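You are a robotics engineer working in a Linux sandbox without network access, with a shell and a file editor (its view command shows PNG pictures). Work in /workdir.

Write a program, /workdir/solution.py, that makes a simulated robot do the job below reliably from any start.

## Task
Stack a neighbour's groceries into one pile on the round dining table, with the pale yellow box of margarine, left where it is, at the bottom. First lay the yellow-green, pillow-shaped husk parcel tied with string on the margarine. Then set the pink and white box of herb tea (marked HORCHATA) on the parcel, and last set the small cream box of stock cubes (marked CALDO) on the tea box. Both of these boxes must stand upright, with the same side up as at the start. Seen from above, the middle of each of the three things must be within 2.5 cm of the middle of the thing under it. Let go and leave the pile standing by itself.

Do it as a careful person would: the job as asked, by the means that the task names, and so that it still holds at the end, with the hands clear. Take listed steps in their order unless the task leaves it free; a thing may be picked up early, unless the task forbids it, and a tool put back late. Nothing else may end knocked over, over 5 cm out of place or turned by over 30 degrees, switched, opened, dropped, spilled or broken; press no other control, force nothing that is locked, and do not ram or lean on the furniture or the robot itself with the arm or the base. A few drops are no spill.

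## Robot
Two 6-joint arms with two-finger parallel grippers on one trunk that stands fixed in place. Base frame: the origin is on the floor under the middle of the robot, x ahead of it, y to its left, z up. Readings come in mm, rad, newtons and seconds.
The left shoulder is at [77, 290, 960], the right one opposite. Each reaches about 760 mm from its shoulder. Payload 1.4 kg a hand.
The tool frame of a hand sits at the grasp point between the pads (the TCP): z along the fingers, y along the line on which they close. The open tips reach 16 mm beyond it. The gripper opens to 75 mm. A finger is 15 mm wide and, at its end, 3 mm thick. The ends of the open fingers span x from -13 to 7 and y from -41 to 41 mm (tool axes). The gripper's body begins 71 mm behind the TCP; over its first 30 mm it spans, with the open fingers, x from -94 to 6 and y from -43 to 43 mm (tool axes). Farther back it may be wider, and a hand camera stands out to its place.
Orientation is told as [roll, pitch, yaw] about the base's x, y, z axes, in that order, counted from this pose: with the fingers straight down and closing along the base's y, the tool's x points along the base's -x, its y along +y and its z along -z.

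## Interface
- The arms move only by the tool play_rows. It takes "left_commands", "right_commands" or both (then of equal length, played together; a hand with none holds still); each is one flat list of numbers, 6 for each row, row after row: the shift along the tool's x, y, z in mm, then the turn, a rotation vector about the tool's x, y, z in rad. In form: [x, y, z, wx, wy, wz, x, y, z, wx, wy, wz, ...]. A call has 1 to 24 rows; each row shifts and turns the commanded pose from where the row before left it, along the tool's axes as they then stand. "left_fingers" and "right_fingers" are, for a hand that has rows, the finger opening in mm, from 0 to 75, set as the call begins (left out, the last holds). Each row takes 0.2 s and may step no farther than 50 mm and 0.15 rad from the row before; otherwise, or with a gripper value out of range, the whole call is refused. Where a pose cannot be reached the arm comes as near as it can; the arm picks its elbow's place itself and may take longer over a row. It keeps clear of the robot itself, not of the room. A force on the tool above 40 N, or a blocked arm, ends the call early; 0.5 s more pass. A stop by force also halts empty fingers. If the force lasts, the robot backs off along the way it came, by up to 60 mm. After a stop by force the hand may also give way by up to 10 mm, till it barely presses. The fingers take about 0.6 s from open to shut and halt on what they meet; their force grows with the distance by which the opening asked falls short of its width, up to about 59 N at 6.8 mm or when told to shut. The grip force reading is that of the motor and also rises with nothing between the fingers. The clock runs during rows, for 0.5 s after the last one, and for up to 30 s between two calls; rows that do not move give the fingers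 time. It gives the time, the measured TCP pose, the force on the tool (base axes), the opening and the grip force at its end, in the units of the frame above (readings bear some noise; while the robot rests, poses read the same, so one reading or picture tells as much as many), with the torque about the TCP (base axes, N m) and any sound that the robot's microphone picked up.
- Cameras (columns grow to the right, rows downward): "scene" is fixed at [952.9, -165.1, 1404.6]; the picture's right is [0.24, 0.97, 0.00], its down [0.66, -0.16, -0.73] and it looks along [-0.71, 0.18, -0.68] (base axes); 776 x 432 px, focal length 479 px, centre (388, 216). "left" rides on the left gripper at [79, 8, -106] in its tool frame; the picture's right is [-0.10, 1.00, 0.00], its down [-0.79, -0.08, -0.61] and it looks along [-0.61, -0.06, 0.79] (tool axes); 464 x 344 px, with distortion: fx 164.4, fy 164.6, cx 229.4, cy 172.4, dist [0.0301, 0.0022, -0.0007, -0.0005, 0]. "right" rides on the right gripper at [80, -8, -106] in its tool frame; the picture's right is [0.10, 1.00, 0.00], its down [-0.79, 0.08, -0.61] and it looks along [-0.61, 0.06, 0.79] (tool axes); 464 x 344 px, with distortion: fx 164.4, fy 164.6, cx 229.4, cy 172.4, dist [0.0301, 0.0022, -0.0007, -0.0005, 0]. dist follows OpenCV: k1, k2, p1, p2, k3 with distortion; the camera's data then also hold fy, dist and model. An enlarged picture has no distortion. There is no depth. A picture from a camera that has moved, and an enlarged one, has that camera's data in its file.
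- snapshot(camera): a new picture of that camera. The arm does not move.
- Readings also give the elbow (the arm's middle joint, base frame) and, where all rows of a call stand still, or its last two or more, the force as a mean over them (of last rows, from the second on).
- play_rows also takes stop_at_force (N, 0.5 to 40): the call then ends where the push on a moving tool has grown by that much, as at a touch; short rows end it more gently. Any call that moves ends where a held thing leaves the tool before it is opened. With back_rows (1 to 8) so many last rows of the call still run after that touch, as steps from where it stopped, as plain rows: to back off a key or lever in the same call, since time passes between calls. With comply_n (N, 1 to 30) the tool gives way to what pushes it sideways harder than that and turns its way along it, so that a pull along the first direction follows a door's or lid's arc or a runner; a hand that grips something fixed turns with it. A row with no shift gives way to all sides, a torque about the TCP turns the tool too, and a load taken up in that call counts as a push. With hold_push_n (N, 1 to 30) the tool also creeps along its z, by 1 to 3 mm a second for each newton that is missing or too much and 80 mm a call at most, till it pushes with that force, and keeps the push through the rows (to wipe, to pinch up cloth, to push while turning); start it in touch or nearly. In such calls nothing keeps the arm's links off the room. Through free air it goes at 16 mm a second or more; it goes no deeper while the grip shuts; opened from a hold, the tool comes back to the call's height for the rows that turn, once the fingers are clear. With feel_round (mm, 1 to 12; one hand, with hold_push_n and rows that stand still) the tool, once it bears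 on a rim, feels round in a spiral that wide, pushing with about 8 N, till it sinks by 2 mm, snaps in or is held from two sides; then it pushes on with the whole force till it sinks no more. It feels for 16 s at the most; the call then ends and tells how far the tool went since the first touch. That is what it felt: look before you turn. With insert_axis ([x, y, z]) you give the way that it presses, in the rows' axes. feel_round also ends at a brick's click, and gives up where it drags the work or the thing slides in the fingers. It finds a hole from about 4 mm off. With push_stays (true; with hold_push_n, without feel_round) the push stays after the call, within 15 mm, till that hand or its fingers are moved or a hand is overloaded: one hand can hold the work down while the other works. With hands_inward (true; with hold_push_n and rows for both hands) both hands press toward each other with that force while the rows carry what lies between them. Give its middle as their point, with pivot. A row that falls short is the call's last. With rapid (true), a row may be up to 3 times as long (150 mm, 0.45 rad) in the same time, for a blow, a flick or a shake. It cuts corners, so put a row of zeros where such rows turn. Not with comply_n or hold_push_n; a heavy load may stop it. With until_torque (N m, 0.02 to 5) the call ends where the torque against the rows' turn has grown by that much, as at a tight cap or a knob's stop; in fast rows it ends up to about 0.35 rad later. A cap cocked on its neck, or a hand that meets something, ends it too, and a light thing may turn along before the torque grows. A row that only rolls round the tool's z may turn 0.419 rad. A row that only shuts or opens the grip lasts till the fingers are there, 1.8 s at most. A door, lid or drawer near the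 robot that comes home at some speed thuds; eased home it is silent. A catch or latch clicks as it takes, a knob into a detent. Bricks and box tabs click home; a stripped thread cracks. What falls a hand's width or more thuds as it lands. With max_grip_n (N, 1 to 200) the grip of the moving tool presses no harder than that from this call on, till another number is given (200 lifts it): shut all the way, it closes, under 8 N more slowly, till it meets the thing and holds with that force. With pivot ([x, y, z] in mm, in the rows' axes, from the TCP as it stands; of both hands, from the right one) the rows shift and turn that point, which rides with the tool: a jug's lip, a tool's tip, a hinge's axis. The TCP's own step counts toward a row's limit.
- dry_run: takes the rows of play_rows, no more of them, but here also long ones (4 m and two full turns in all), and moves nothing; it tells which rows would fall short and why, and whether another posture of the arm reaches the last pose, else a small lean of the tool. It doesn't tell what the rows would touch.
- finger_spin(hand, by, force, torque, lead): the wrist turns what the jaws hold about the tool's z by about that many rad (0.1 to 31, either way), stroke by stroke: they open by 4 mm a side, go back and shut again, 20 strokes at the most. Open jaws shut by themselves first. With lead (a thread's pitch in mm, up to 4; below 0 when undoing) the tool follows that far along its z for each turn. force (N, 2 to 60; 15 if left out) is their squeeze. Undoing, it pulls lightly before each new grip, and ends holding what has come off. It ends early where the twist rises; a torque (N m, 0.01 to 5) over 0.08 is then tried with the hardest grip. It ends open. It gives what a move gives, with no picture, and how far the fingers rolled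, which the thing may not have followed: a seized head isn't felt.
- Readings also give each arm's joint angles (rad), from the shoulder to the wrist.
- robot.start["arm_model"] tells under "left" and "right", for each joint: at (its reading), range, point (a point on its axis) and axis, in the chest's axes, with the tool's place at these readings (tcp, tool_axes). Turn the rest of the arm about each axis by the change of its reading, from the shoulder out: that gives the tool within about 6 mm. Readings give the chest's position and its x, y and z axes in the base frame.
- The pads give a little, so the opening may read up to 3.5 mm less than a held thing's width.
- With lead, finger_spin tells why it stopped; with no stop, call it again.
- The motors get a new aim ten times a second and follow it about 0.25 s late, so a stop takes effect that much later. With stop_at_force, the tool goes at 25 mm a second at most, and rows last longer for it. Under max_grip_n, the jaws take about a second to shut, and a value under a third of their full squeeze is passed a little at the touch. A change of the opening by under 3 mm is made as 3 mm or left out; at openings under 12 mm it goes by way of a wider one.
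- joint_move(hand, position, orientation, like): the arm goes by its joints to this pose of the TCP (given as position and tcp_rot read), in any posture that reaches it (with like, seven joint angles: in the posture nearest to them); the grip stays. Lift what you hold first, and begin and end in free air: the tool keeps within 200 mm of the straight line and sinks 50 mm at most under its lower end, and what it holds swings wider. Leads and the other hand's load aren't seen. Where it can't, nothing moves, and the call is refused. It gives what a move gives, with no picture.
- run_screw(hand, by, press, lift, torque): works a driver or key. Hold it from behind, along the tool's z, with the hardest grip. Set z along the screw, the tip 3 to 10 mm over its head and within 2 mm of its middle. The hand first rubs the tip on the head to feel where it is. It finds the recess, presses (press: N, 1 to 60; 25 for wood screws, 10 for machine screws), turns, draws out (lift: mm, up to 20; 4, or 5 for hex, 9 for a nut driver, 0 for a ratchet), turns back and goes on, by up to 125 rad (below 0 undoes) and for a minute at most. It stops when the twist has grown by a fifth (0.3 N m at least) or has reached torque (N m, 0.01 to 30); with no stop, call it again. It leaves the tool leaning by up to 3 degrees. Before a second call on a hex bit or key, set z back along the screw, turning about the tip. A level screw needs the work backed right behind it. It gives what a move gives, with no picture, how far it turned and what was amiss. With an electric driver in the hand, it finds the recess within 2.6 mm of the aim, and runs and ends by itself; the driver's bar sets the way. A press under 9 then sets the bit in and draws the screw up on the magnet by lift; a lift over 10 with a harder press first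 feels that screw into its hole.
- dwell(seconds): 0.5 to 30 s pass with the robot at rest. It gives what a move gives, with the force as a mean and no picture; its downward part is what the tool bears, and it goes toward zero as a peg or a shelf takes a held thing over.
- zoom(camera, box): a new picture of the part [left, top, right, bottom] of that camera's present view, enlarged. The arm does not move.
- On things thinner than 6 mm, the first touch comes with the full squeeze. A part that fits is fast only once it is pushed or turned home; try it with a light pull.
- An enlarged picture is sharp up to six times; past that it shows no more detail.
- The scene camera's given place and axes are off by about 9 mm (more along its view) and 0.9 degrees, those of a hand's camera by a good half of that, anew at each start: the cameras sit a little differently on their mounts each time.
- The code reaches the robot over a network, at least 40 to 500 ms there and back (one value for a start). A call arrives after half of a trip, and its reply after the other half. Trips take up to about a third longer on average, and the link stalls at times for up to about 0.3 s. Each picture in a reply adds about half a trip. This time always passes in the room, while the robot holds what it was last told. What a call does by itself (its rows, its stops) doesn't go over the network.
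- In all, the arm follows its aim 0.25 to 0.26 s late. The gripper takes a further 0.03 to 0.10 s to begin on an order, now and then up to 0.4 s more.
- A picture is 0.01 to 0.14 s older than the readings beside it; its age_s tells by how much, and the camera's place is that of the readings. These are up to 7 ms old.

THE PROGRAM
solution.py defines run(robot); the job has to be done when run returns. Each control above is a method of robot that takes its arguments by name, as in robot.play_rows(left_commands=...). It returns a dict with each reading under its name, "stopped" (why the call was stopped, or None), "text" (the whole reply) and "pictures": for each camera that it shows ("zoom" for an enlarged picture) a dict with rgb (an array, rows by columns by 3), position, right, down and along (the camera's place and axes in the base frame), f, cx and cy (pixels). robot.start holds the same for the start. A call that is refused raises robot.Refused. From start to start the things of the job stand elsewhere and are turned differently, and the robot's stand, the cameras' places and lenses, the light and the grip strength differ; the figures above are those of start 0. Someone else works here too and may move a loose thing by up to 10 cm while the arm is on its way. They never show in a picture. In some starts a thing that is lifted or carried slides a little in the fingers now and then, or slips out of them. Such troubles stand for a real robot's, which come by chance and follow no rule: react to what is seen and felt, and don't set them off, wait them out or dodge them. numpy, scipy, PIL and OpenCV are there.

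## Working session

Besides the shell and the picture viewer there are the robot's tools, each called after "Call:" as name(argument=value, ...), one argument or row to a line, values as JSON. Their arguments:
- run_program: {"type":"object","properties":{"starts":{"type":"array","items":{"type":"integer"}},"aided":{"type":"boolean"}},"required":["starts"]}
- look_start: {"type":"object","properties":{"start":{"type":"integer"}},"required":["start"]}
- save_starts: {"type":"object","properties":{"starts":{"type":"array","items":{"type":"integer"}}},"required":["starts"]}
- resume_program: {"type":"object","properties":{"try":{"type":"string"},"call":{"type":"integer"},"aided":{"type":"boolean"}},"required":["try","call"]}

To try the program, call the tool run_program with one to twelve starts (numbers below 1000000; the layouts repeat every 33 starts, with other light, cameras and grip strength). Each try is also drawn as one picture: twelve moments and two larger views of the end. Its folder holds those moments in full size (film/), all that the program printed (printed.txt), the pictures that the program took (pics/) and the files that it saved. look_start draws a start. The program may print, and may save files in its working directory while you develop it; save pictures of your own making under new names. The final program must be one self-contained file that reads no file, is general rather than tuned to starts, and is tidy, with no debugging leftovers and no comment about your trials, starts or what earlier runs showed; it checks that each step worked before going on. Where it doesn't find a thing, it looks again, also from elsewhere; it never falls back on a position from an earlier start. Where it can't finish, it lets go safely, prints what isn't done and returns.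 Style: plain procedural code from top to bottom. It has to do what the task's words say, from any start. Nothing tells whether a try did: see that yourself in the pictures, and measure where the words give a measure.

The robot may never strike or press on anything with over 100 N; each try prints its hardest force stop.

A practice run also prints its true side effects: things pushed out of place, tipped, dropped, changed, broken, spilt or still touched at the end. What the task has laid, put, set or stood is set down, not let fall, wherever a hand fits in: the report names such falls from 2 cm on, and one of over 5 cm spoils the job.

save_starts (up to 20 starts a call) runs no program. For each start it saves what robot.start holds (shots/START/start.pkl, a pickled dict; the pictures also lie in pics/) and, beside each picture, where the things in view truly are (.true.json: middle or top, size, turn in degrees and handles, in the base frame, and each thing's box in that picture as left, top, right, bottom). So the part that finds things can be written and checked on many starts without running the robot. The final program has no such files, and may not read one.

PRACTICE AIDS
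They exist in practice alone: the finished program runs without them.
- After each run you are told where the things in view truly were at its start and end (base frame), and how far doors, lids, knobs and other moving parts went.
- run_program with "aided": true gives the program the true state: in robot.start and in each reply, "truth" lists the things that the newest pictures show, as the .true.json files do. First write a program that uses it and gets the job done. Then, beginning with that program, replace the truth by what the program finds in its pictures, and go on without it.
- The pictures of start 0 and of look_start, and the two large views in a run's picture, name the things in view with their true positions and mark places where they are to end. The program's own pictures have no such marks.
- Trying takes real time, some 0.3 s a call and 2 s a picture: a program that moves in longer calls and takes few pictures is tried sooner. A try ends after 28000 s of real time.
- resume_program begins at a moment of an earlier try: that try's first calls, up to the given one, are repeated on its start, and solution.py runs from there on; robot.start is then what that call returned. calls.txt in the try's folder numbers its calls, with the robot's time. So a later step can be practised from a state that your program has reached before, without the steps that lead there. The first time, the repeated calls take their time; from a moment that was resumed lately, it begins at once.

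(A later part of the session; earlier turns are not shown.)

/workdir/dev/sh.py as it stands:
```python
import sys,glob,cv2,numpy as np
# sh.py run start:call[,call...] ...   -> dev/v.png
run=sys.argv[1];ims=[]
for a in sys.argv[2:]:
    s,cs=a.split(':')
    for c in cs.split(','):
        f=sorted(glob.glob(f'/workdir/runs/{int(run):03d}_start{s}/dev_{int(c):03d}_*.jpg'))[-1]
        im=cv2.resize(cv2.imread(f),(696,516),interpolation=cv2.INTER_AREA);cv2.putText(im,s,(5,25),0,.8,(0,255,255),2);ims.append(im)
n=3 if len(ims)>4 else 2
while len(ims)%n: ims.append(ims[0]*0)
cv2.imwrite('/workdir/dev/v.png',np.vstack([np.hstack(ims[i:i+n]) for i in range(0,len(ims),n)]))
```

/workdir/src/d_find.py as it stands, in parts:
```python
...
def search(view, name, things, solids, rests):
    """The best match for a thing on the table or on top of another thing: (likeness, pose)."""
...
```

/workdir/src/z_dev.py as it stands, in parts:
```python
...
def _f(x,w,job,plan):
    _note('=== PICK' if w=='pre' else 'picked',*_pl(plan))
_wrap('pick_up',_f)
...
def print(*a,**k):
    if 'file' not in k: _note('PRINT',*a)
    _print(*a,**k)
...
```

View /workdir/runs/008_start20/film.png

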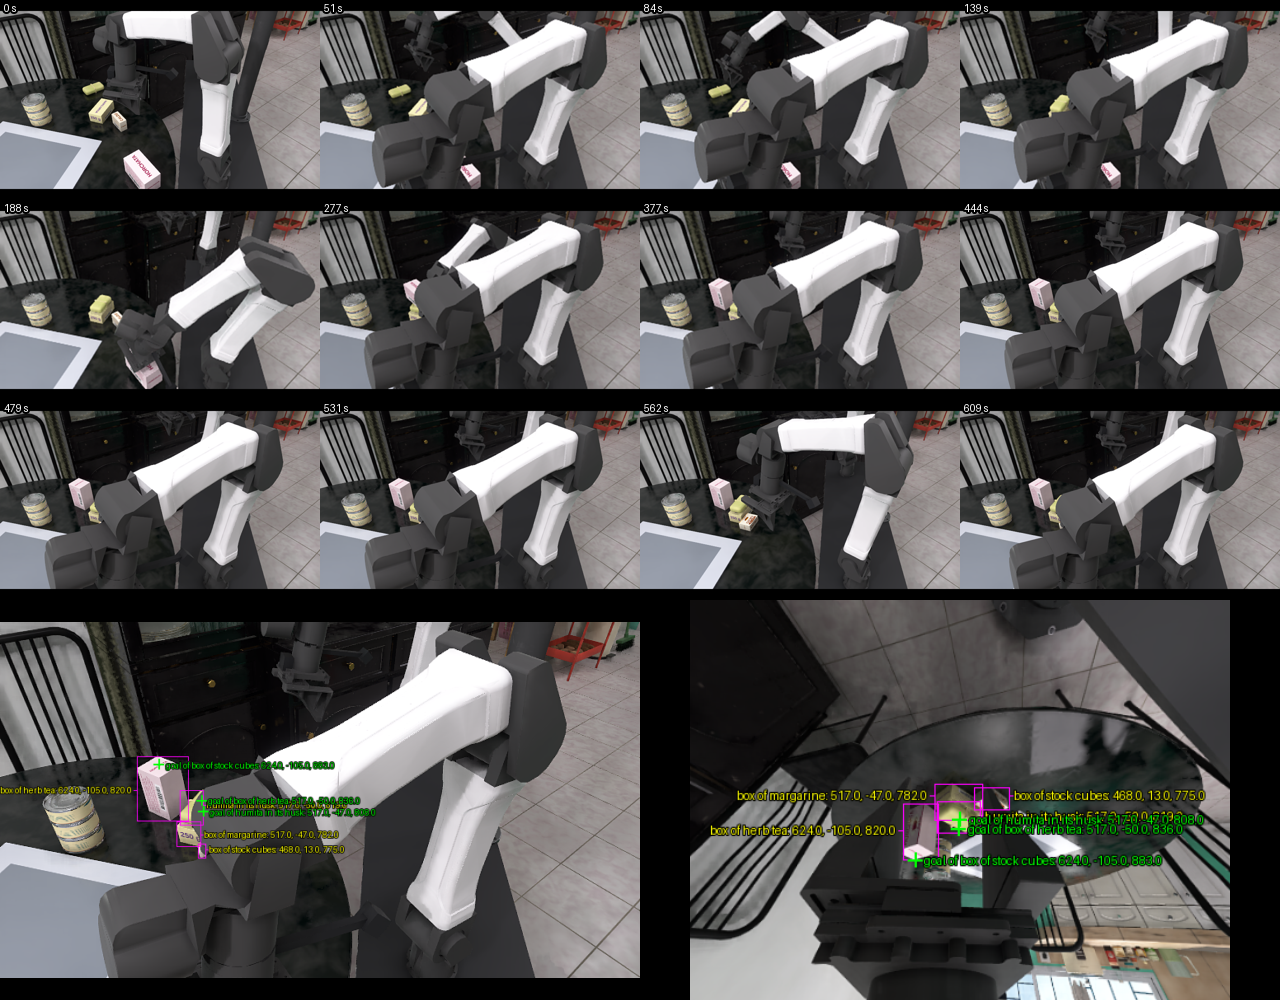

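```bash
cd /workdir && for s in 0 12 18 22; do echo "--- $s"; grep -B7 -A3 "PRINT.*slipped" runs/008_start$s/dev.txt | cut -c1-210; awk '/PRINT.*slipped/{f=1} f&&/truth/{print;exit}' runs/008_start$s/dev.txt | cut -c1-200; done; echo; grep -c "out of reach" runs/008_start*/dev.txt | tr '\n' ' '
```

```text
--- 0
[20] follow l d [-2.9  3.3 -1.7] err [-1.  -1.  -4.2] [0.2 0.4 0.1] z800.8 F [3.0, -1.3, 0.4] w44.0 m33
[21] follow l d [1.  1.  4.2] err [-3.3  0.3 -7.2] [0.3 0.6 0.1] z797.8 F [3.1, -1.9, 0.0] w44.0 m35
[22]    rows left {'left_fingers': 0.0, 'max_grip_n': 9.0} w 29.6 F 9.1 
[23]    rows left {} w 29.6 F 8.7 
[24] follow l d [ 0.  0. 30.] err [ -6.1   3.  -14.1] [1.  1.6 0.1] z816.5 F [-1.0, -0.1, -2.8] w29.6 m30
[25]    rows left {} w 0.0 F 2.2 stopped in row 5 (left hand): the held thing left the tool; the commanded pose is now the measured one
[25]    extra {'stopped in row 5 (left hand)': 'the held thing left the tool; the commanded pose is now the measured one'}
[25] PRINT the cubes slipped out of the fingers
[26]    rows left {} w 0.0 F 2.2 
[27]    rows left {'left_fingers': 44.0} w 44.5 F 0.1 
[28] follow l d [-24.3  24.   88.7] err [ -1.2   0.5 -11. ] [0.7 0.9 0.3] z921.3 F [-0.5, -0.5, -2.1] w44.5 m28
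[30]    truth p[576.0, -172.0]z760.0y-45.0t0 m[516.0, -21.0]z760.0y-45.0t0 t[412.0, 117.0]z760.0y-45.0t0 c[542.0, 41.0]z760.0y-48.0t0
--- 12
[64] FIX r 2 chg [ 0.2 -0.5 -0. ] [-0.1 -0.  -0. ] shift [ 5.5  0.5 -5.2] [-1.2  3.8  2.5] p0.86 m0.74 t0.51 c0.65 0.3s
[65] follow r d [-0.4  1.5 -2.5] err [ 0.8 -0.4  1.2] [-0.1 -0.3  0.1] z781.8 F [-2.9, -1.2, 2.2] w75.0 m160
[66]    rows right {'right_fingers': 0.0, 'max_grip_n': 5.0} w 53.9 F 6.9 
[67]    rows right {} w 53.9 F 7.1 
[68] follow r d [ 0.  0. 30.] err [ -5.5  -0.9 -15.1] [-0.4  1.6  0. ] z796.7 F [0.4, -1.1, -3.2] w53.9 m155
[69]    rows right {} w 43.6 F 0.0 stopped in row 5 (right hand): the held thing left the tool; the commanded pose is now the measured one
[69]    extra {'stopped in row 5 (right hand)': 'the held thing left the tool; the commanded pose is now the measured one'}
[69] PRINT the parcel slipped out of the fingers
[70]    rows right {} w 22.6 F 0.0 
[71]    rows right {'right_fingers': 75.0} w 74.7 F 0.2 
[72] follow r d [-29.4 -28.7  85.6] err [-1.8  0.4 -7.3] [-0.3  0.7 -0.2] z894.7 F [1.5, 1.9, -2.9] w74.7 m143
[74]    truth p[489.0, -199.0]z760.0y-45.0t0 m[408.0, 19.0]z760.0y-137.0t0 t[340.0, 139.0]z760.0y-45.0t0 c[662.0, -66.0]z760.0y-41.0t0
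--- 18
[27]    truth p[489.0, -175.0]z789.0y-45.0t1 m[499.0, -12.0]z760.0y-54.0t0 t[292.0, 138.0]z760.0y-45.0t0 c[326.0, 202.0]z760.0y-45.0t0
[27] LOAD parcel chg [-0.   0.5  0.6 -0.1  0.   0.1] 0.88 at [ 491.5 -161.8  803.2] foot789.2 tilt0.0
[27] picked parcel right to margarine cost0.2 tilt30 [-4.7  0.   6.2] 75.0 yaw-14
[27] === SET parcel margarine
[27] landing cost 0.2 yaw -14
[28]    rows right {} w 31.7 F 0.0 stopped in row 10 (right hand): the held thing left the tool; the commanded pose is now the measured one
[28]    extra {'stopped in row 10 (right hand)': 'the held thing left the tool; the commanded pose is now the measured one'}
[28] PRINT the parcel slipped out of the fingers
[29]    rows right {} w 10.7 F 0.0 
[30]    rows right {'right_fingers': 75.0} w 75.0 F 0.0 
[31] follow r d [-48.8  -8.6  81.1] err [ 2.6  1.3 -3.4] [0.1 0.  0.1] z929.8 F [4.7, 1.1, -0.9] w75.0 m128
[33]    truth p[484.0, -148.0]z760.0y-66.0t0 m[499.0, -12.0]z760.0y-54.0t0 t[292.0, 138.0]z760.0y-45.0t0 c[326.0, 202.0]z760.0y-45.0t0
--- 22
[64]    truth p[480.0, -218.0]z789.0y-45.0t0 m[378.0, 60.0]z760.0y61.0t0 t[269.0, 244.0]z760.0y-45.0t0 c[422.0, -82.0]z760.0y-101.0t0
[64] LOAD parcel chg [-0.9  0.7  0.9 -0.  -0.7  0.3] 0.89 at [ 493.8 -199.5  803.7] foot789.7 tilt0.0
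[64] picked parcel right to margarine cost0.0 tilt25 [-4.3  0.   6.6] 75.0 yaw62
[64] === SET parcel margarine
[64] landing cost 0.0 yaw 62
[65]    rows right {} w 35.8 F 0.1 stopped in row 7 (right hand): the held thing left the tool; the commanded pose is now the measured one
[65]    extra {'stopped in row 7 (right hand)': 'the held thing left the tool; the commanded pose is now the measured one'}
[65] PRINT the parcel slipped out of the fingers
[66]    rows right {} w 14.9 F 0.0 
[67]    rows right {'right_fingers': 75.0} w 74.5 F 0.1 
[68] follow r d [-26.6 -32.4  85.3] err [-1.1  0.  -8.9] [-0.6  0.9 -0.4] z948.5 F [0.6, 0.9, -2.8] w74.5 m100
[70]    truth p[484.0, -184.0]z760.0y-43.0t0 m[378.0, 60.0]z760.0y61.0t0 t[269.0, 244.0]z760.0y-45.0t0 c[422.0, -82.0]z760.0y-101.0t0

runs/008_start0/dev.txt:0 runs/008_start12/dev.txt:0 runs/008_start14/dev.txt:0 runs/008_start15/dev.txt:0 runs/008_start17/dev.txt:0 runs/008_start18/dev.txt:0 runs/008_start20/dev.txt:5 runs/008_start22/dev.txt:0 runs/008_start25/dev.txt:0 runs/008_start27/dev.txt:0 runs/008_start29/dev.txt:0 runs/008_start3/dev.txt:0 
```

```bash
cd /workdir && cat > dev/stat.py <<'E'
import sys,re,glob
# stat.py RUN : loads, supports at the site, per start
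run=int(sys.argv[1])
for f in sorted(glob.glob(f'/workdir/runs/{run:03d}_start*/dev.txt'),key=lambda f:int(f.split('start')[1].split('/')[0])):
    o=f.split('start')[1].split('/')[0]+':';site=None;tgt=None
    for l in open(f):
        if '=== PICK' in l: tgt=l.split()[3][0];site=None;o+=f' |{tgt.upper()} '
        if '=== SET' in l: site=l.split()[4][0];o+=' >'+site+' '
        if 'SCENE' in l: tgt=site=None
        m=re.search(r'LOAD (\w+) chg \[(.*?)\] (\S+)',l)
        if m and 'L' in sys.argv[2]:
            big=max(abs(float(x)) for x in m[2].split());o+=m[3][2:]+('(%.0f@%s)'%(big,l[1:l.index(']')]) if big>3.5 else '')+' '
        if ' FIX ' in l and 'F' in sys.argv[2] and (site or tgt):
            m=re.search(r' %s(-?\d\.\d\d)'%(site or tgt),l) if site!='[' else None;o+=(m[1].replace('0.','') if m else '_')+' '
    print(o)
E
python dev/stat.py 8 L; python dev/stat.py 8 F; python dev/sh.py 8 20:132,134,137 25:60 
```

```text
0: |C  |C 94  >[ 71 88 91 86  |P 89  >m 85 77 80 79  |T 90  >p 78 88 87 87  |C 95  >t 75 74 72 72 
3: |P  |P 86  >m 78 72 65 66  |T 90  >p 75 78 79 81  |C 83  >t 74 73 73 74 
12: |C 79  >[ 83 80 83 79 80  |P  |P 84  >m 61 73 74 76  |T 92  >p 79 80 76 76  |C 77  >t 74 77 69 66 
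14: |P 77  >m 74 69 60 63  |T 89  >p 84 84 80 79  |C 80  >t 86 74 73 74 
15: |C 86(6@27)  >[ 78(10@29) 78 77 80  |P 80  >m 88 88 85 86  |T 91  >p 90 90 90 91  |C 83  >t 88 71 69 72 
17: |P 88  >m 86 85 81 82  |T 86  >p 73 73 75 76  |C 84  >t 75 70 60 64 
18: |P 88  >m  |P 85  >m 74 84 71 66  |T 91  >p 77 88 86 88  |C 87  >t 66 72 70 71 
20: |P  |P 62  >m 75 74 66 62  |T 87  >p 85(5@83) 86 85 84  |C 88  >t 61 66(43@134) 30 30 
22: |C 86  >[ 75 83 80 82  |P 89  >m  |P 89  >m 81 72 78 80  |T 90  >p 74(14@131) 78(7@133) 78 78  |C 77  >t 84 82 77 76 
25: |P 69  >m 63(8@28) 75 74 77  |C 88  >[ 80 84 80 82  |T 82  >p 91 86 85 86  |C 77  >t 78 76 66 68 
27: |C  |C 85  >[ 78 83 84 80  |P 84  >m 77 81 80 75  |T 78  >p 73 76 72 75  |C 83  >t 77 83 81 74 
29: |C 87  >[ 62(12@26) 69(6@28) 69 80(17@36)  |P  |P 83(10@76)  >m 77(5@78) 75(4@81) 79 79  |T 94  >p 80 88 86 89  |C 85  >t 77(4@154) 73 68 69 
0: |C 92 91 85  |C 91 85 86  >[ _ _ _ _ _  |P 85 87 86  >m 95 92 93 92 89  |T 96 93 92  >p 81 72 73 68 64  |C 89 83 88  >t 88 98 96 94 92 
3: |P 90 -03 -04  |P 91 87 87  >m 95 93 91 89 88  |T 94 91 90  >p 75 72 82 71 79  |C 91 84 75  >t 89 96 94 91 89 
12: |C 92 85 73  >[ _ _ _ _ _ _  |P 87 86 86  |P 86 89 89  >m 92 91 85 87 67  |T 96 93 91  >p 73 71 63 _ _  |C 94 83 67  >t 86 86 84 84 77 
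14: |P 90 84 84  >m 89 87 84 81 84  |T 95 93 89  >p 66 52 _ _ 67  |C 92 88 74  >t 84 94 93 93 89 
15: |C 88 90 88  >[ _ _ _ _ _  |P 88 88 82  >m 90 92 89 89 83  |T 95 94 92  >p 73 67 57 53 _  |C 80 82 81  >t 91 94 90 90 86 
17: |P 86 88 90  >m 90 91 91 86 77  |T 95 88 82  >p 74 68 82 75 69  |C 84 70 57  >t 85 97 93 91 90 
18: |P 89 87 88  >m  |P 88 85 86  >m 95 94 90 87 88  |T 95 95 93  >p 74 74 80 66 46  |C 91 82 78  >t 85 95 95 94 91 
20: |P 89 -09 -10  |P 86 66 63  >m 89 87 83 71 71  |T 96 89 87  >p 67 52 46 _ 50  |C 94 81 80  >t 05 09 09 09 02 03 
22: |C 87 90 84  >[ _ _ _ _ _  |P 88 89 86  >m  |P 86 90 86  >m 94 82 71 77 73  |T 96 95 88  >p 79 65 74 _ _  |C 79 85 83  >t 94 84 79 74 72 
25: |P 87 66 57  >m 85 76 68 70 62  |C 95 92 87  >[ _ _ _ _ _  |T 95 85 87  >p 85 84 82 87 78  |C 84 76 69  >t 91 90 84 82 84 
27: |C 84 -05 -08  |C 84 88 81  >[ _ _ _ _ _  |P 88 81 55  >m 88 74 76 69 75  |T 89 88 88  >p 82 59 53 44 _  |C 84 87 79  >t 84 82 70 78 65 
29: |C 89 84 88  >[ _ _ _ _ _  |P 88 02 02  |P 87 88 84  >m 91 88 75 84 79  |T 95 95 92  >p 76 67 _ _ _  |C 88 90 79  >t 86 88 88 87 81 Traceback (most recent call last):
  File "/workdir/dev/sh.py", line 7, in <module>
    f=sorted(glob.glob(f'/workdir/runs/{int(run):03d}_start{s}/dev_{int(c):03d}_*.jpg'))[-1]
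      ~~~~~~~~~~~~~~~~~~~~~~~~~~~~~~~~~~~~~~~~~~~~~~~~~~~~~~~~~~~~~~~~~~~~~~~~~~~~~~~~~~^^^^
IndexError: list index out of range
```

```bash
cd /workdir && p(){ echo "--- $1"; awk -v a=$2 -v b=$3 '{n=substr($1,2)+0} n>=a&&n<=b' runs/008_start$1/dev.txt | grep "LOAD\|truth" | sed -E "s/truth.*($4\[[^ ]* [^ ]*).*/\1/" | cut -c1-150 | paste - - ; }; p 15 27 34 c; p 22 128 137 t; p 29 23 37 c; p 29 76 84 p; p 25 25 32 p; python dev/sh.py 8 20:132,134 29:26,36 22:131 15:29
```

```text
--- 15
[27]    c[433.0, 53.0]z782.0y-44.0t2	[27] LOAD cubes chg [ 2.9  0.   5.8 -0.2 -2.4  0. ] 0.86 at [437.5  43.3 808.9] foot783.9 tilt1.7
[29]    c[294.0, 258.0]z796.0y-111.0t4	[29] LOAD cubes chg [ 3.  -0.2  9.5 -0.3 -2.  -0. ] 0.78 at [299.8 249.7 821.2] foot796.2 tilt3.4
[31]    c[373.0, 240.0]z798.0y-110.0t1	[31] LOAD cubes chg [ 0.2  0.  -0.2 -0.  -0.2  0.1] 0.78 at [376.1 230.  822.1] foot797.1 tilt1.0
[34]    c[376.0, 234.0]z779.0y-110.0t0	[34] LOAD cubes chg [ 0.  -0.   0.  -0.  -0.2 -0. ] 0.77 at [380.5 224.9 804. ] foot779.0 tilt0.6
--- 22
[129]    t[266.0, 244.0]z786.0y-45.0t1	[129] LOAD tea chg [-0.1  0.2  1.9  0.1  0.7 -0. ] 0.90 at [274.4 262.5 819.8] foot784.8 tilt0.6
[131]    t[308.0, 105.0]z861.0y-119.0t3	[131] LOAD tea chg [ 7.2  0.7 13.6 -0.2 -1.   0.4] 0.74 at [314.4 123.3 899.2] foot864.2 tilt0.0
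[133]    t[376.0, 56.0]z874.0y-110.0t1	[133] LOAD tea chg [ 1.8 -0.6  6.7 -0.1 -0.2 -0.1] 0.78 at [386.9  74.9 908.7] foot873.7 tilt0.0
[136]    t[378.0, 58.0]z851.0y-109.0t2	[136] LOAD tea chg [-0.1 -0.2  1.1 -0.2  0.8  0.1] 0.78 at [390.4  77.4 884.9] foot849.9 tilt0.0
--- 29
[23]    c[463.0, 47.0]z789.0y-45.0t1	[23] LOAD cubes chg [-1.3  1.1  0.6 -0.1 -1.   0.6] 0.87 at [439.3  57.5 815.1] foot790.1 tilt1.8
[26]    c[327.0, 53.0]z838.0y-139.0t6	[26] LOAD cubes chg [ 5.8  0.  12.  -0.1 -6.9 -0.1] 0.62 at [294.2  66.  866.1] foot841.1 tilt6.9
[28]    c[357.0, -29.0]z795.0y-150.0t1	[28] LOAD cubes chg [ 1.9  0.   5.5 -0.1 -1.9  0.1] 0.69 at [329.7 -15.9 820.7] foot795.7 tilt2.5
[33]    c[357.0, -24.0]z776.0y-150.0t1	[33] LOAD cubes chg [-0.2  0.   0.6 -0.   0.2  0. ] 0.69 at [331.2 -11.2 800.3] foot775.3 tilt1.7
[36]    c[361.0, -28.0]z760.0y-150.0t0	[36] LOAD cubes chg [ 5.7  0.2 17.   0.4 -1.  -0.2] 0.80 at [336.3 -17.2 784.3] foot759.3 tilt2.1
--- 29
[76]    p[552.0, -127.0]z771.0y-52.0t1	[76] LOAD parcel chg [ 6.4  0.3 10.1  0.1 -2.1  0.2] 0.83 at [ 528.  -117.5  787.1] foot773.1 tilt2.3
[78]    p[386.0, 17.0]z841.0y-61.0t3	[78] LOAD parcel chg [ 2.9 -0.3  5.1  0.1 -1.1 -0.1] 0.77 at [359.7  26.1 860.1] foot846.1 tilt2.6
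[81]    p[341.0, 94.0]z833.0y-62.0t3	[81] LOAD parcel chg [ 2.3 -0.1  3.9  0.1 -1.4 -0.1] 0.75 at [314.8 105.7 852.3] foot838.3 tilt3.1
[83]    p[336.0, 93.0]z819.0y-61.0t1	[83] LOAD parcel chg [-0.2  0.1  1.1 -0.1 -0.2 -0.1] 0.79 at [312.3 104.7 834.7] foot820.7 tilt2.7
--- 25
[25]    p[719.0, -242.0]z782.0y-45.0t0	[25] LOAD parcel chg [-0.5  0.1  0.3  0.   0.4 -0. ] 0.69 at [ 729.2 -249.5  797.8] foot783.8 tilt1.6
[28]    p[503.0, -68.0]z846.0y-6.0t4	[28] LOAD parcel chg [-3.7 -0.   7.5  0.  -0.3 -0. ] 0.63 at [513.6 -61.3 860.8] foot846.8 tilt2.1
[31]    p[586.0, -73.0]z840.0y-6.0t1	[31] LOAD parcel chg [ 0.  -0.  -0.2  0.  -0.1  0. ] 0.75 at [598.8 -76.9 854.5] foot840.5 tilt1.4
```

View /workdir/dev/v.png

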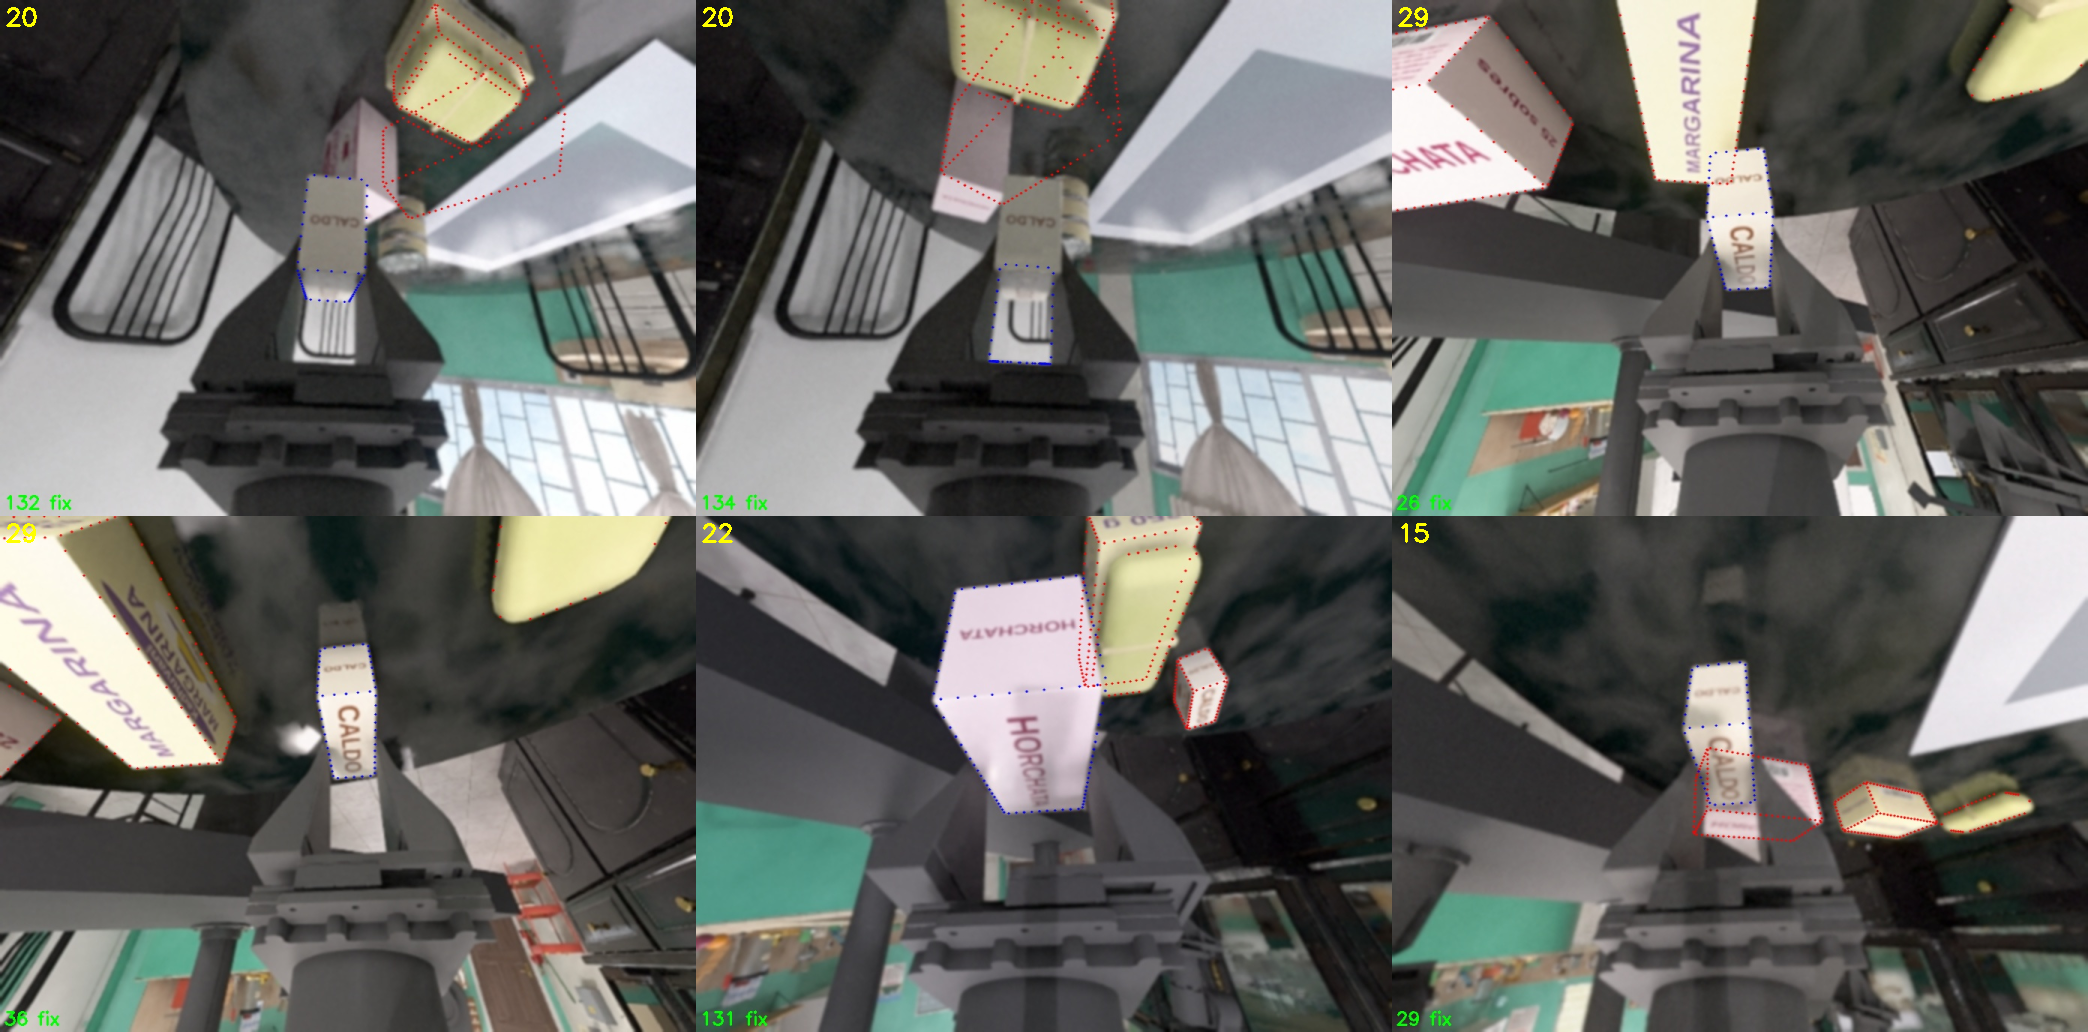

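```bash
cd /workdir && for s in 3 14 17 25 27; do python - $s <<'E'
import sys,re
L=[l for l in open(f'/workdir/runs/008_start{sys.argv[1]}/dev.txt') if 'truth' not in l]
for i,l in enumerate(L):
    if l.split()[1]=='things':
        j=i
        while 'fingers' not in L[j]: j-=1
        k=j
        while 'LOAD' not in L[k]: k-=1
        o=sys.argv[1]+' '+re.search(r'LOAD (\w)',L[k])[1]+' '+re.search(r'foot\S+ \S+',L[k])[0]+' : '
        for x in L[k:j]:
            m=re.search(r'follow . d \[(.*?)\] err \[(.*?)\].* F \[.*, (.*?)\]',x)
            if m: d=float(m[1].split()[2]);e=[float(v) for v in m[2].split()];o+=f'cmd{d:.0f} moved{d+e[2]:.1f} xy{e[0]:.0f},{e[1]:.0f} F{m[3]} | '
        print(o)
E
done; awk '/=== PICK parcel/{f=1} f' runs/008_start25/dev.txt | grep -v truth | cut -c1-150 | sed -n 1,22p
```

```text
3 p foot808.5 tilt2.7 : cmd-3 moved0.7 xy1,1 F-1.4 | cmd-4 moved1.1 xy2,2 F-0.9 | cmd-5 moved-2.6 xy1,-0 F0.7 | cmd-3 moved-1.0 xy-0,1 F0.9 | cmd-3 moved-1.0 xy1,-0 F-0.3 | cmd-3 moved-0.2 xy0,0 F0.9 | 
3 t foot836.4 tilt0.0 : cmd-3 moved-2.9 xy0,-0 F0.6 | cmd-3 moved-0.9 xy1,-1 F0.7 | 
3 c foot905.5 tilt0.0 : cmd-3 moved-1.6 xy1,-0 F-0.4 | cmd-3 moved-0.8 xy0,-1 F1.0 | 
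14 p foot808.7 tilt2.1 : cmd-4 moved-1.9 xy1,1 F1.6 | cmd-3 moved-0.7 xy1,1 F1.4 | 
14 t foot832.6 tilt3.5 : cmd-3 moved0.0 xy-0,-0 F0.7 | 
14 c foot909.6 tilt4.8 : cmd-6 moved-7.1 xy-0,0 F0.1 | cmd-3 moved-0.1 xy0,-0 F-0.1 | 
17 p foot812.3 tilt0.0 : cmd-6 moved-5.5 xy2,0 F0.4 | cmd-3 moved-2.1 xy0,0 F0.3 | cmd-3 moved-1.4 xy1,0 F0.8 | cmd-3 moved-0.7 xy0,0 F0.5 | 
17 t foot849.7 tilt1.4 : cmd-6 moved-1.1 xy1,0 F1.3 | cmd-6 moved-6.4 xy-0,-1 F1.0 | cmd-6 moved-5.6 xy-0,0 F1.5 | cmd-4 moved-4.4 xy0,0 F0.7 | cmd-3 moved-0.4 xy0,-1 F2.4 | 
17 c foot909.4 tilt2.2 : cmd-6 moved-4.8 xy0,1 F0.4 | cmd-3 moved-2.6 xy1,-1 F0.6 | cmd-3 moved-1.2 xy2,-2 F1.9 | cmd-3 moved-0.2 xy0,-1 F3.2 | 
25 p foot816.1 tilt1.9 : cmd-6 moved0.5 xy2,1 F0.3 | cmd-6 moved-5.1 xy1,0 F-0.6 | cmd-6 moved-6.9 xy-1,0 F1.1 | cmd-3 moved-0.8 xy0,0 F1.1 | 
25 c foot763.6 tilt1.5 : cmd-4 moved-0.6 xy-0,-2 F-0.6 | cmd-3 moved-2.0 xy-0,-0 F-0.2 | cmd-3 moved-0.1 xy0,0 F1.3 | 
25 t foot837.2 tilt1.3 : cmd-4 moved-1.2 xy-0,-1 F2.2 | cmd-3 moved-1.9 xy1,-0 F1.8 | cmd-3 moved-0.2 xy0,-0 F2.3 | 
25 c foot910.9 tilt1.0 : cmd-6 moved-5.4 xy-1,-1 F-0.3 | cmd-3 moved-2.6 xy1,0 F1.1 | cmd-3 moved-1.0 xy0,0 F1.3 | cmd-3 moved-0.4 xy0,0 F1.6 | 
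27 c foot765.4 tilt0.0 : cmd-6 moved-3.3 xy1,-1 F0.9 | cmd-3 moved-0.8 xy2,-1 F3.8 | 
27 p foot809.0 tilt0.0 : cmd-4 moved-3.3 xy1,-0 F0.3 | cmd-3 moved-2.1 xy1,0 F2.3 | cmd-3 moved-1.2 xy0,0 F3.8 | cmd-3 moved-1.8 xy1,-0 F3.9 | cmd-3 moved-1.9 xy0,0 F5.8 | cmd-3 moved-1.8 xy1,0 F6.8 | cmd-3 moved-0.4 xy0,0 F8.0 | 
27 t foot837.7 tilt0.0 : cmd-5 moved-5.0 xy-1,0 F1.0 | cmd-3 moved-0.6 xy1,-0 F2.1 | 
27 c foot907.7 tilt0.0 : cmd-5 moved-4.7 xy0,0 F0.4 | cmd-3 moved-1.1 xy1,0 F2.3 | cmd-3 moved-1.1 xy0,0 F3.6 | cmd-3 moved-0.9 xy1,1 F5.1 | 
[6] === PICK parcel right to margarine cost38.8 tilt50 [-35.9   0.    4.3] 75.0 yaw73
[7] follow r d [ 433.6  168.6 -126.9] err [-0.1 -6.9  5.9] [-0.6 -0.7 -1. ] z877.8 F [-11.1, 1.8, -1.8] w75.1 m21
[8] follow r d [ 0.1  6.9 -5.9] err [ 0.6 -0.8  0.1] [-0.3  0.  -0.1] z872.0 F [-5.6, 0.6, 0.4] w75.1 m18
[9] FIX r 14 chg [ 11.   -0.8 -13.9] [-3.9  2.5 -1.3] shift [ 11.   -0.8 -13.9] [-3.9  2.5 -1.3] p0.87 m0.63 1.8s
[10] follow r d [-23.8 -11.1 -26.2] err [ -2.2   3.5 -13.9] [0.4 1.9 0.2] z817.7 F [-0.5, -0.6, -0.9] w75.1 m47
[11] follow r d [ 2.2 -3.5 13.9] err [ 0.7  0.6 -1.7] [0.  0.  0.2] z829.9 F [7.3, -0.3, -2.0] w75.1 m48
[12] follow r d [ 15.5  15.8 -17.5] err [ 1.6 -2.1 15.7] [ 0.3 -1.9  0.3] z828.1 F [4.4, -1.9, 0.4] w75.1 m43
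[13] follow r d [ -1.6   2.1 -15.7] err [-0.7 -0.8  0.7] [ 0.   0.1 -0.1] z813.1 F [-3.8, 1.0, 0.8] w75.1 m41
[14] FIX r 4 chg [ 0.9  0.3 -0.2] [ 0.3  0.2 -0.4] shift [ 11.9  -0.5 -14.1] [-3.7  2.7 -1.6] p0.66 m0.57 0.5s
[15] follow r d [ 2.7  3.4 -3.2] err [-0.6  0.7 -0. ] [-0.2  0.3 -0.3] z809.1 F [-8.9, 1.3, 0.8] w75.1 m40
[16] follow r d [ 10.7   9.5 -12.1] err [ 0.1 -0.8  0.4] [-0.1 -0.2  0. ] z797.4 F [-5.2, 0.7, 1.3] w75.1 m34
[17] follow r d [ 10.2  11.2 -12.6] err [1.  0.5 0.9] [-0.  -0.3  0.1] z785.7 F [-8.9, -0.2, 0.7] w75.1 m26
[18] follow r d [ 2.8  3.3 -5.4] err [-0.9 -0.3 -0.3] [ 0.2  0.3 -0.1] z780.0 F [-11.1, 1.2, 1.0] w75.1 m23
[19] FIX r 2 chg [ 0.  -0.2 -0.7] [-0.2 -0.1  0. ] shift [ 11.9  -0.7 -14.8] [-3.9  2.6 -1.6] p0.57 m0.57 0.3s
[20] follow r d [ 2.8  1.8 -0.5] err [1.2 0.2 1. ] [-0.1 -0.2 -0.2] z779.3 F [-3.4, 0.3, 0.5] w75.1 m21
[21]    rows right {'right_fingers': 0.0, 'max_grip_n': 5.0} w 54.7 F 3.7 
[22]    rows right {} w 54.7 F 2.8 
[23] follow r d [ 0.  0. 30.] err [ -7.7  -0.6 -21.8] [ 0.2  2.8 -0.1] z785.9 F [-11.1, 0.6, -0.2] w54.1 m18
[24] follow r d [ 7.7  0.6 21.8] err [-2.1  0.1 -6.2] [-0.1  0.8 -0. ] z801.5 F [7.6, -1.0, -5.8] w54.1 m19
[25] LOAD parcel chg [-0.5  0.1  0.3  0.   0.4 -0. ] 0.69 at [ 729.2 -249.5  797.8] foot783.8 tilt1.6
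[25] picked parcel right to margarine cost22.4 tilt50 [-35.9   0.    4.3] 75.0 yaw83
[25] === SET parcel margarine
```

```bash
cd /workdir && awk '{n=substr($1,2)+0} n>=19&&n<=41' runs/008_start29/dev.txt | grep -v truth | cut -c1-160
```

```text
[19]    rows left {'left_fingers': 0.0, 'max_grip_n': 9.0} w 29.4 F 7.9 
[20]    rows left {} w 29.4 F 7.9 
[21] follow l d [ 0.  0. 30.] err [ -7.7   4.7 -19. ] [ 1.4  2.1 -0. ] z804.4 F [-0.5, 0.3, -3.1] w29.4 m113
[22] follow l d [ 7.7 -4.7 19. ] err [-0.6  1.   0.2] [ 0.3  0.4 -0. ] z823.6 F [2.5, -0.2, -3.8] w29.4 m110
[23] LOAD cubes chg [-1.3  1.1  0.6 -0.1 -1.   0.6] 0.87 at [439.3  57.5 815.1] foot790.1 tilt1.8
[23] picked cubes left to [331.6 -14.5 760. ] cost0.2 tilt25 [ 4.3 -0.   9.6] 58.0 yaw40
[23] === SET cubes [331.6 -14.5 760. ]
[23] landing cost 0.0 yaw 40
[25] follow l d [-141.8   10.6   61.1] err [ 5.5 -3.   2.9] [-1.1 -1.6  0.5] z887.4 F [3.0, -1.4, -1.3] w29.4 m46
[26] LOAD cubes chg [ 5.8  0.  12.  -0.1 -6.9 -0.1] 0.62 at [294.2  66.  866.1] foot841.1 tilt6.9
[26] FIX l 14 chg [ 6.8 -1.3  0.4] [ 0.1 -0.3 -0.2] shift [-19.9  16.3   2.6] [ 1.6  0.  -1.1] p0.97 m0.98 t0.92 2.3s
[26] landing cost 0.0 yaw 30
[27] follow l d [ 29.9 -81.8 -45.9] err [-1.7 -4.   6.3] [-0.3 -0.3 -0.2] z847.8 F [-5.7, 6.1, -2.1] w29.4 m42
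[28] LOAD cubes chg [ 1.9  0.   5.5 -0.1 -1.9  0.1] 0.69 at [329.7 -15.9 820.7] foot795.7 tilt2.5
[28] FIX l 4 chg [ 1.1 -1.   0.2] [ 0.  -0.2  0.1] shift [-18.8  15.4   2.9] [ 1.6 -0.2 -1.1] p0.99 m0.98 t0.87 0.4s
[29] follow l d [  0.2   1.8 -17.8] err [ 3.2 -5.3  4.8] [-0.5 -0.5 -0.3] z835.2 F [0.3, 0.1, 0.9] w29.4 m43
[30] follow l d [-3.2  5.3 -4.8] err [-2.2  1.3 -5.7] [ 0.4  0.4 -0.2] z824.7 F [1.4, -1.9, -1.1] w29.4 m43
[31] follow l d [ 2.2 -1.3  5.7] err [-2.2  2.6 -4.1] [0.6 0.5 0.1] z826.3 F [-1.6, -0.9, -2.4] w29.4 m44
[32] follow l d [ 2.2 -2.6  4.1] err [-0.3 -0.1 -2. ] [0.2 0.2 0.1] z828.4 F [-1.8, 1.6, -2.2] w29.4 m44
[33] LOAD cubes chg [-0.2  0.   0.6 -0.   0.2  0. ] 0.69 at [331.2 -11.2 800.3] foot775.3 tilt1.7
[33] FIX l 2 chg [-0.7 -0.6 -0.1] [-0.  -0.1 -0.1] shift [-19.6  14.7   2.7] [ 1.6 -0.3 -1.2] p0.94 m0.91 t0.92 0.3s
[34] follow l d [ 1.2 -2.5 -5.1] err [ 2.9 -5.8  7.9] [-0.8 -1.  -0.2] z830.8 F [-1.3, -0.3, -0.4] w29.4 m44
[35] follow l d [ -2.9   5.8 -12.9] err [ 3.  -5.2 12.3] [-1.  -1.1 -0. ] z830.2 F [2.8, -3.6, 4.1] w29.4 m44
[36] LOAD cubes chg [ 5.7  0.2 17.   0.4 -1.  -0.2] 0.80 at [336.3 -17.2 784.3] foot759.3 tilt2.1
[36] FIX l 2 chg [-0.5  0.2  0.6] [ 0.2 -0.1 -0. ] shift [-20.1  15.    3.3] [ 1.7 -0.3 -1.2] p0.99 m0.95 0.3s
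[37] follow l d [ 0.  0. -3.] err [-0.1 -2.4  2.3] [-0.1 -0.2 -0. ] z830.0 F [3.3, -4.1, 5.8] w29.4 m44
[38]    rows left {'left_fingers': 55.0} w 55.4 F 0.0 
[39] follow l d [20.1 13.4 91.8] err [ -3.4   2.5 -18.4] [1.3 1.5 0.2] z904.0 F [-1.8, 1.6, -0.8] w55.4 m26
[40] FIX l 4 chg [-1.  -2.5  0.2] [-0.2  0.  -0.1] shift [-21.   12.5   3.5] [ 1.6 -0.3 -1.3] p0.94 m0.92 t0.84 c0.88 0.4s
[40] things p[468.5 -50.2 774. ]45~1.5 m[313.6 107.2 782.5]28~1.5 t[210.1 232.6 795. ]134~1.5 c[335.6 -16.5 785. ]30~2.5
```

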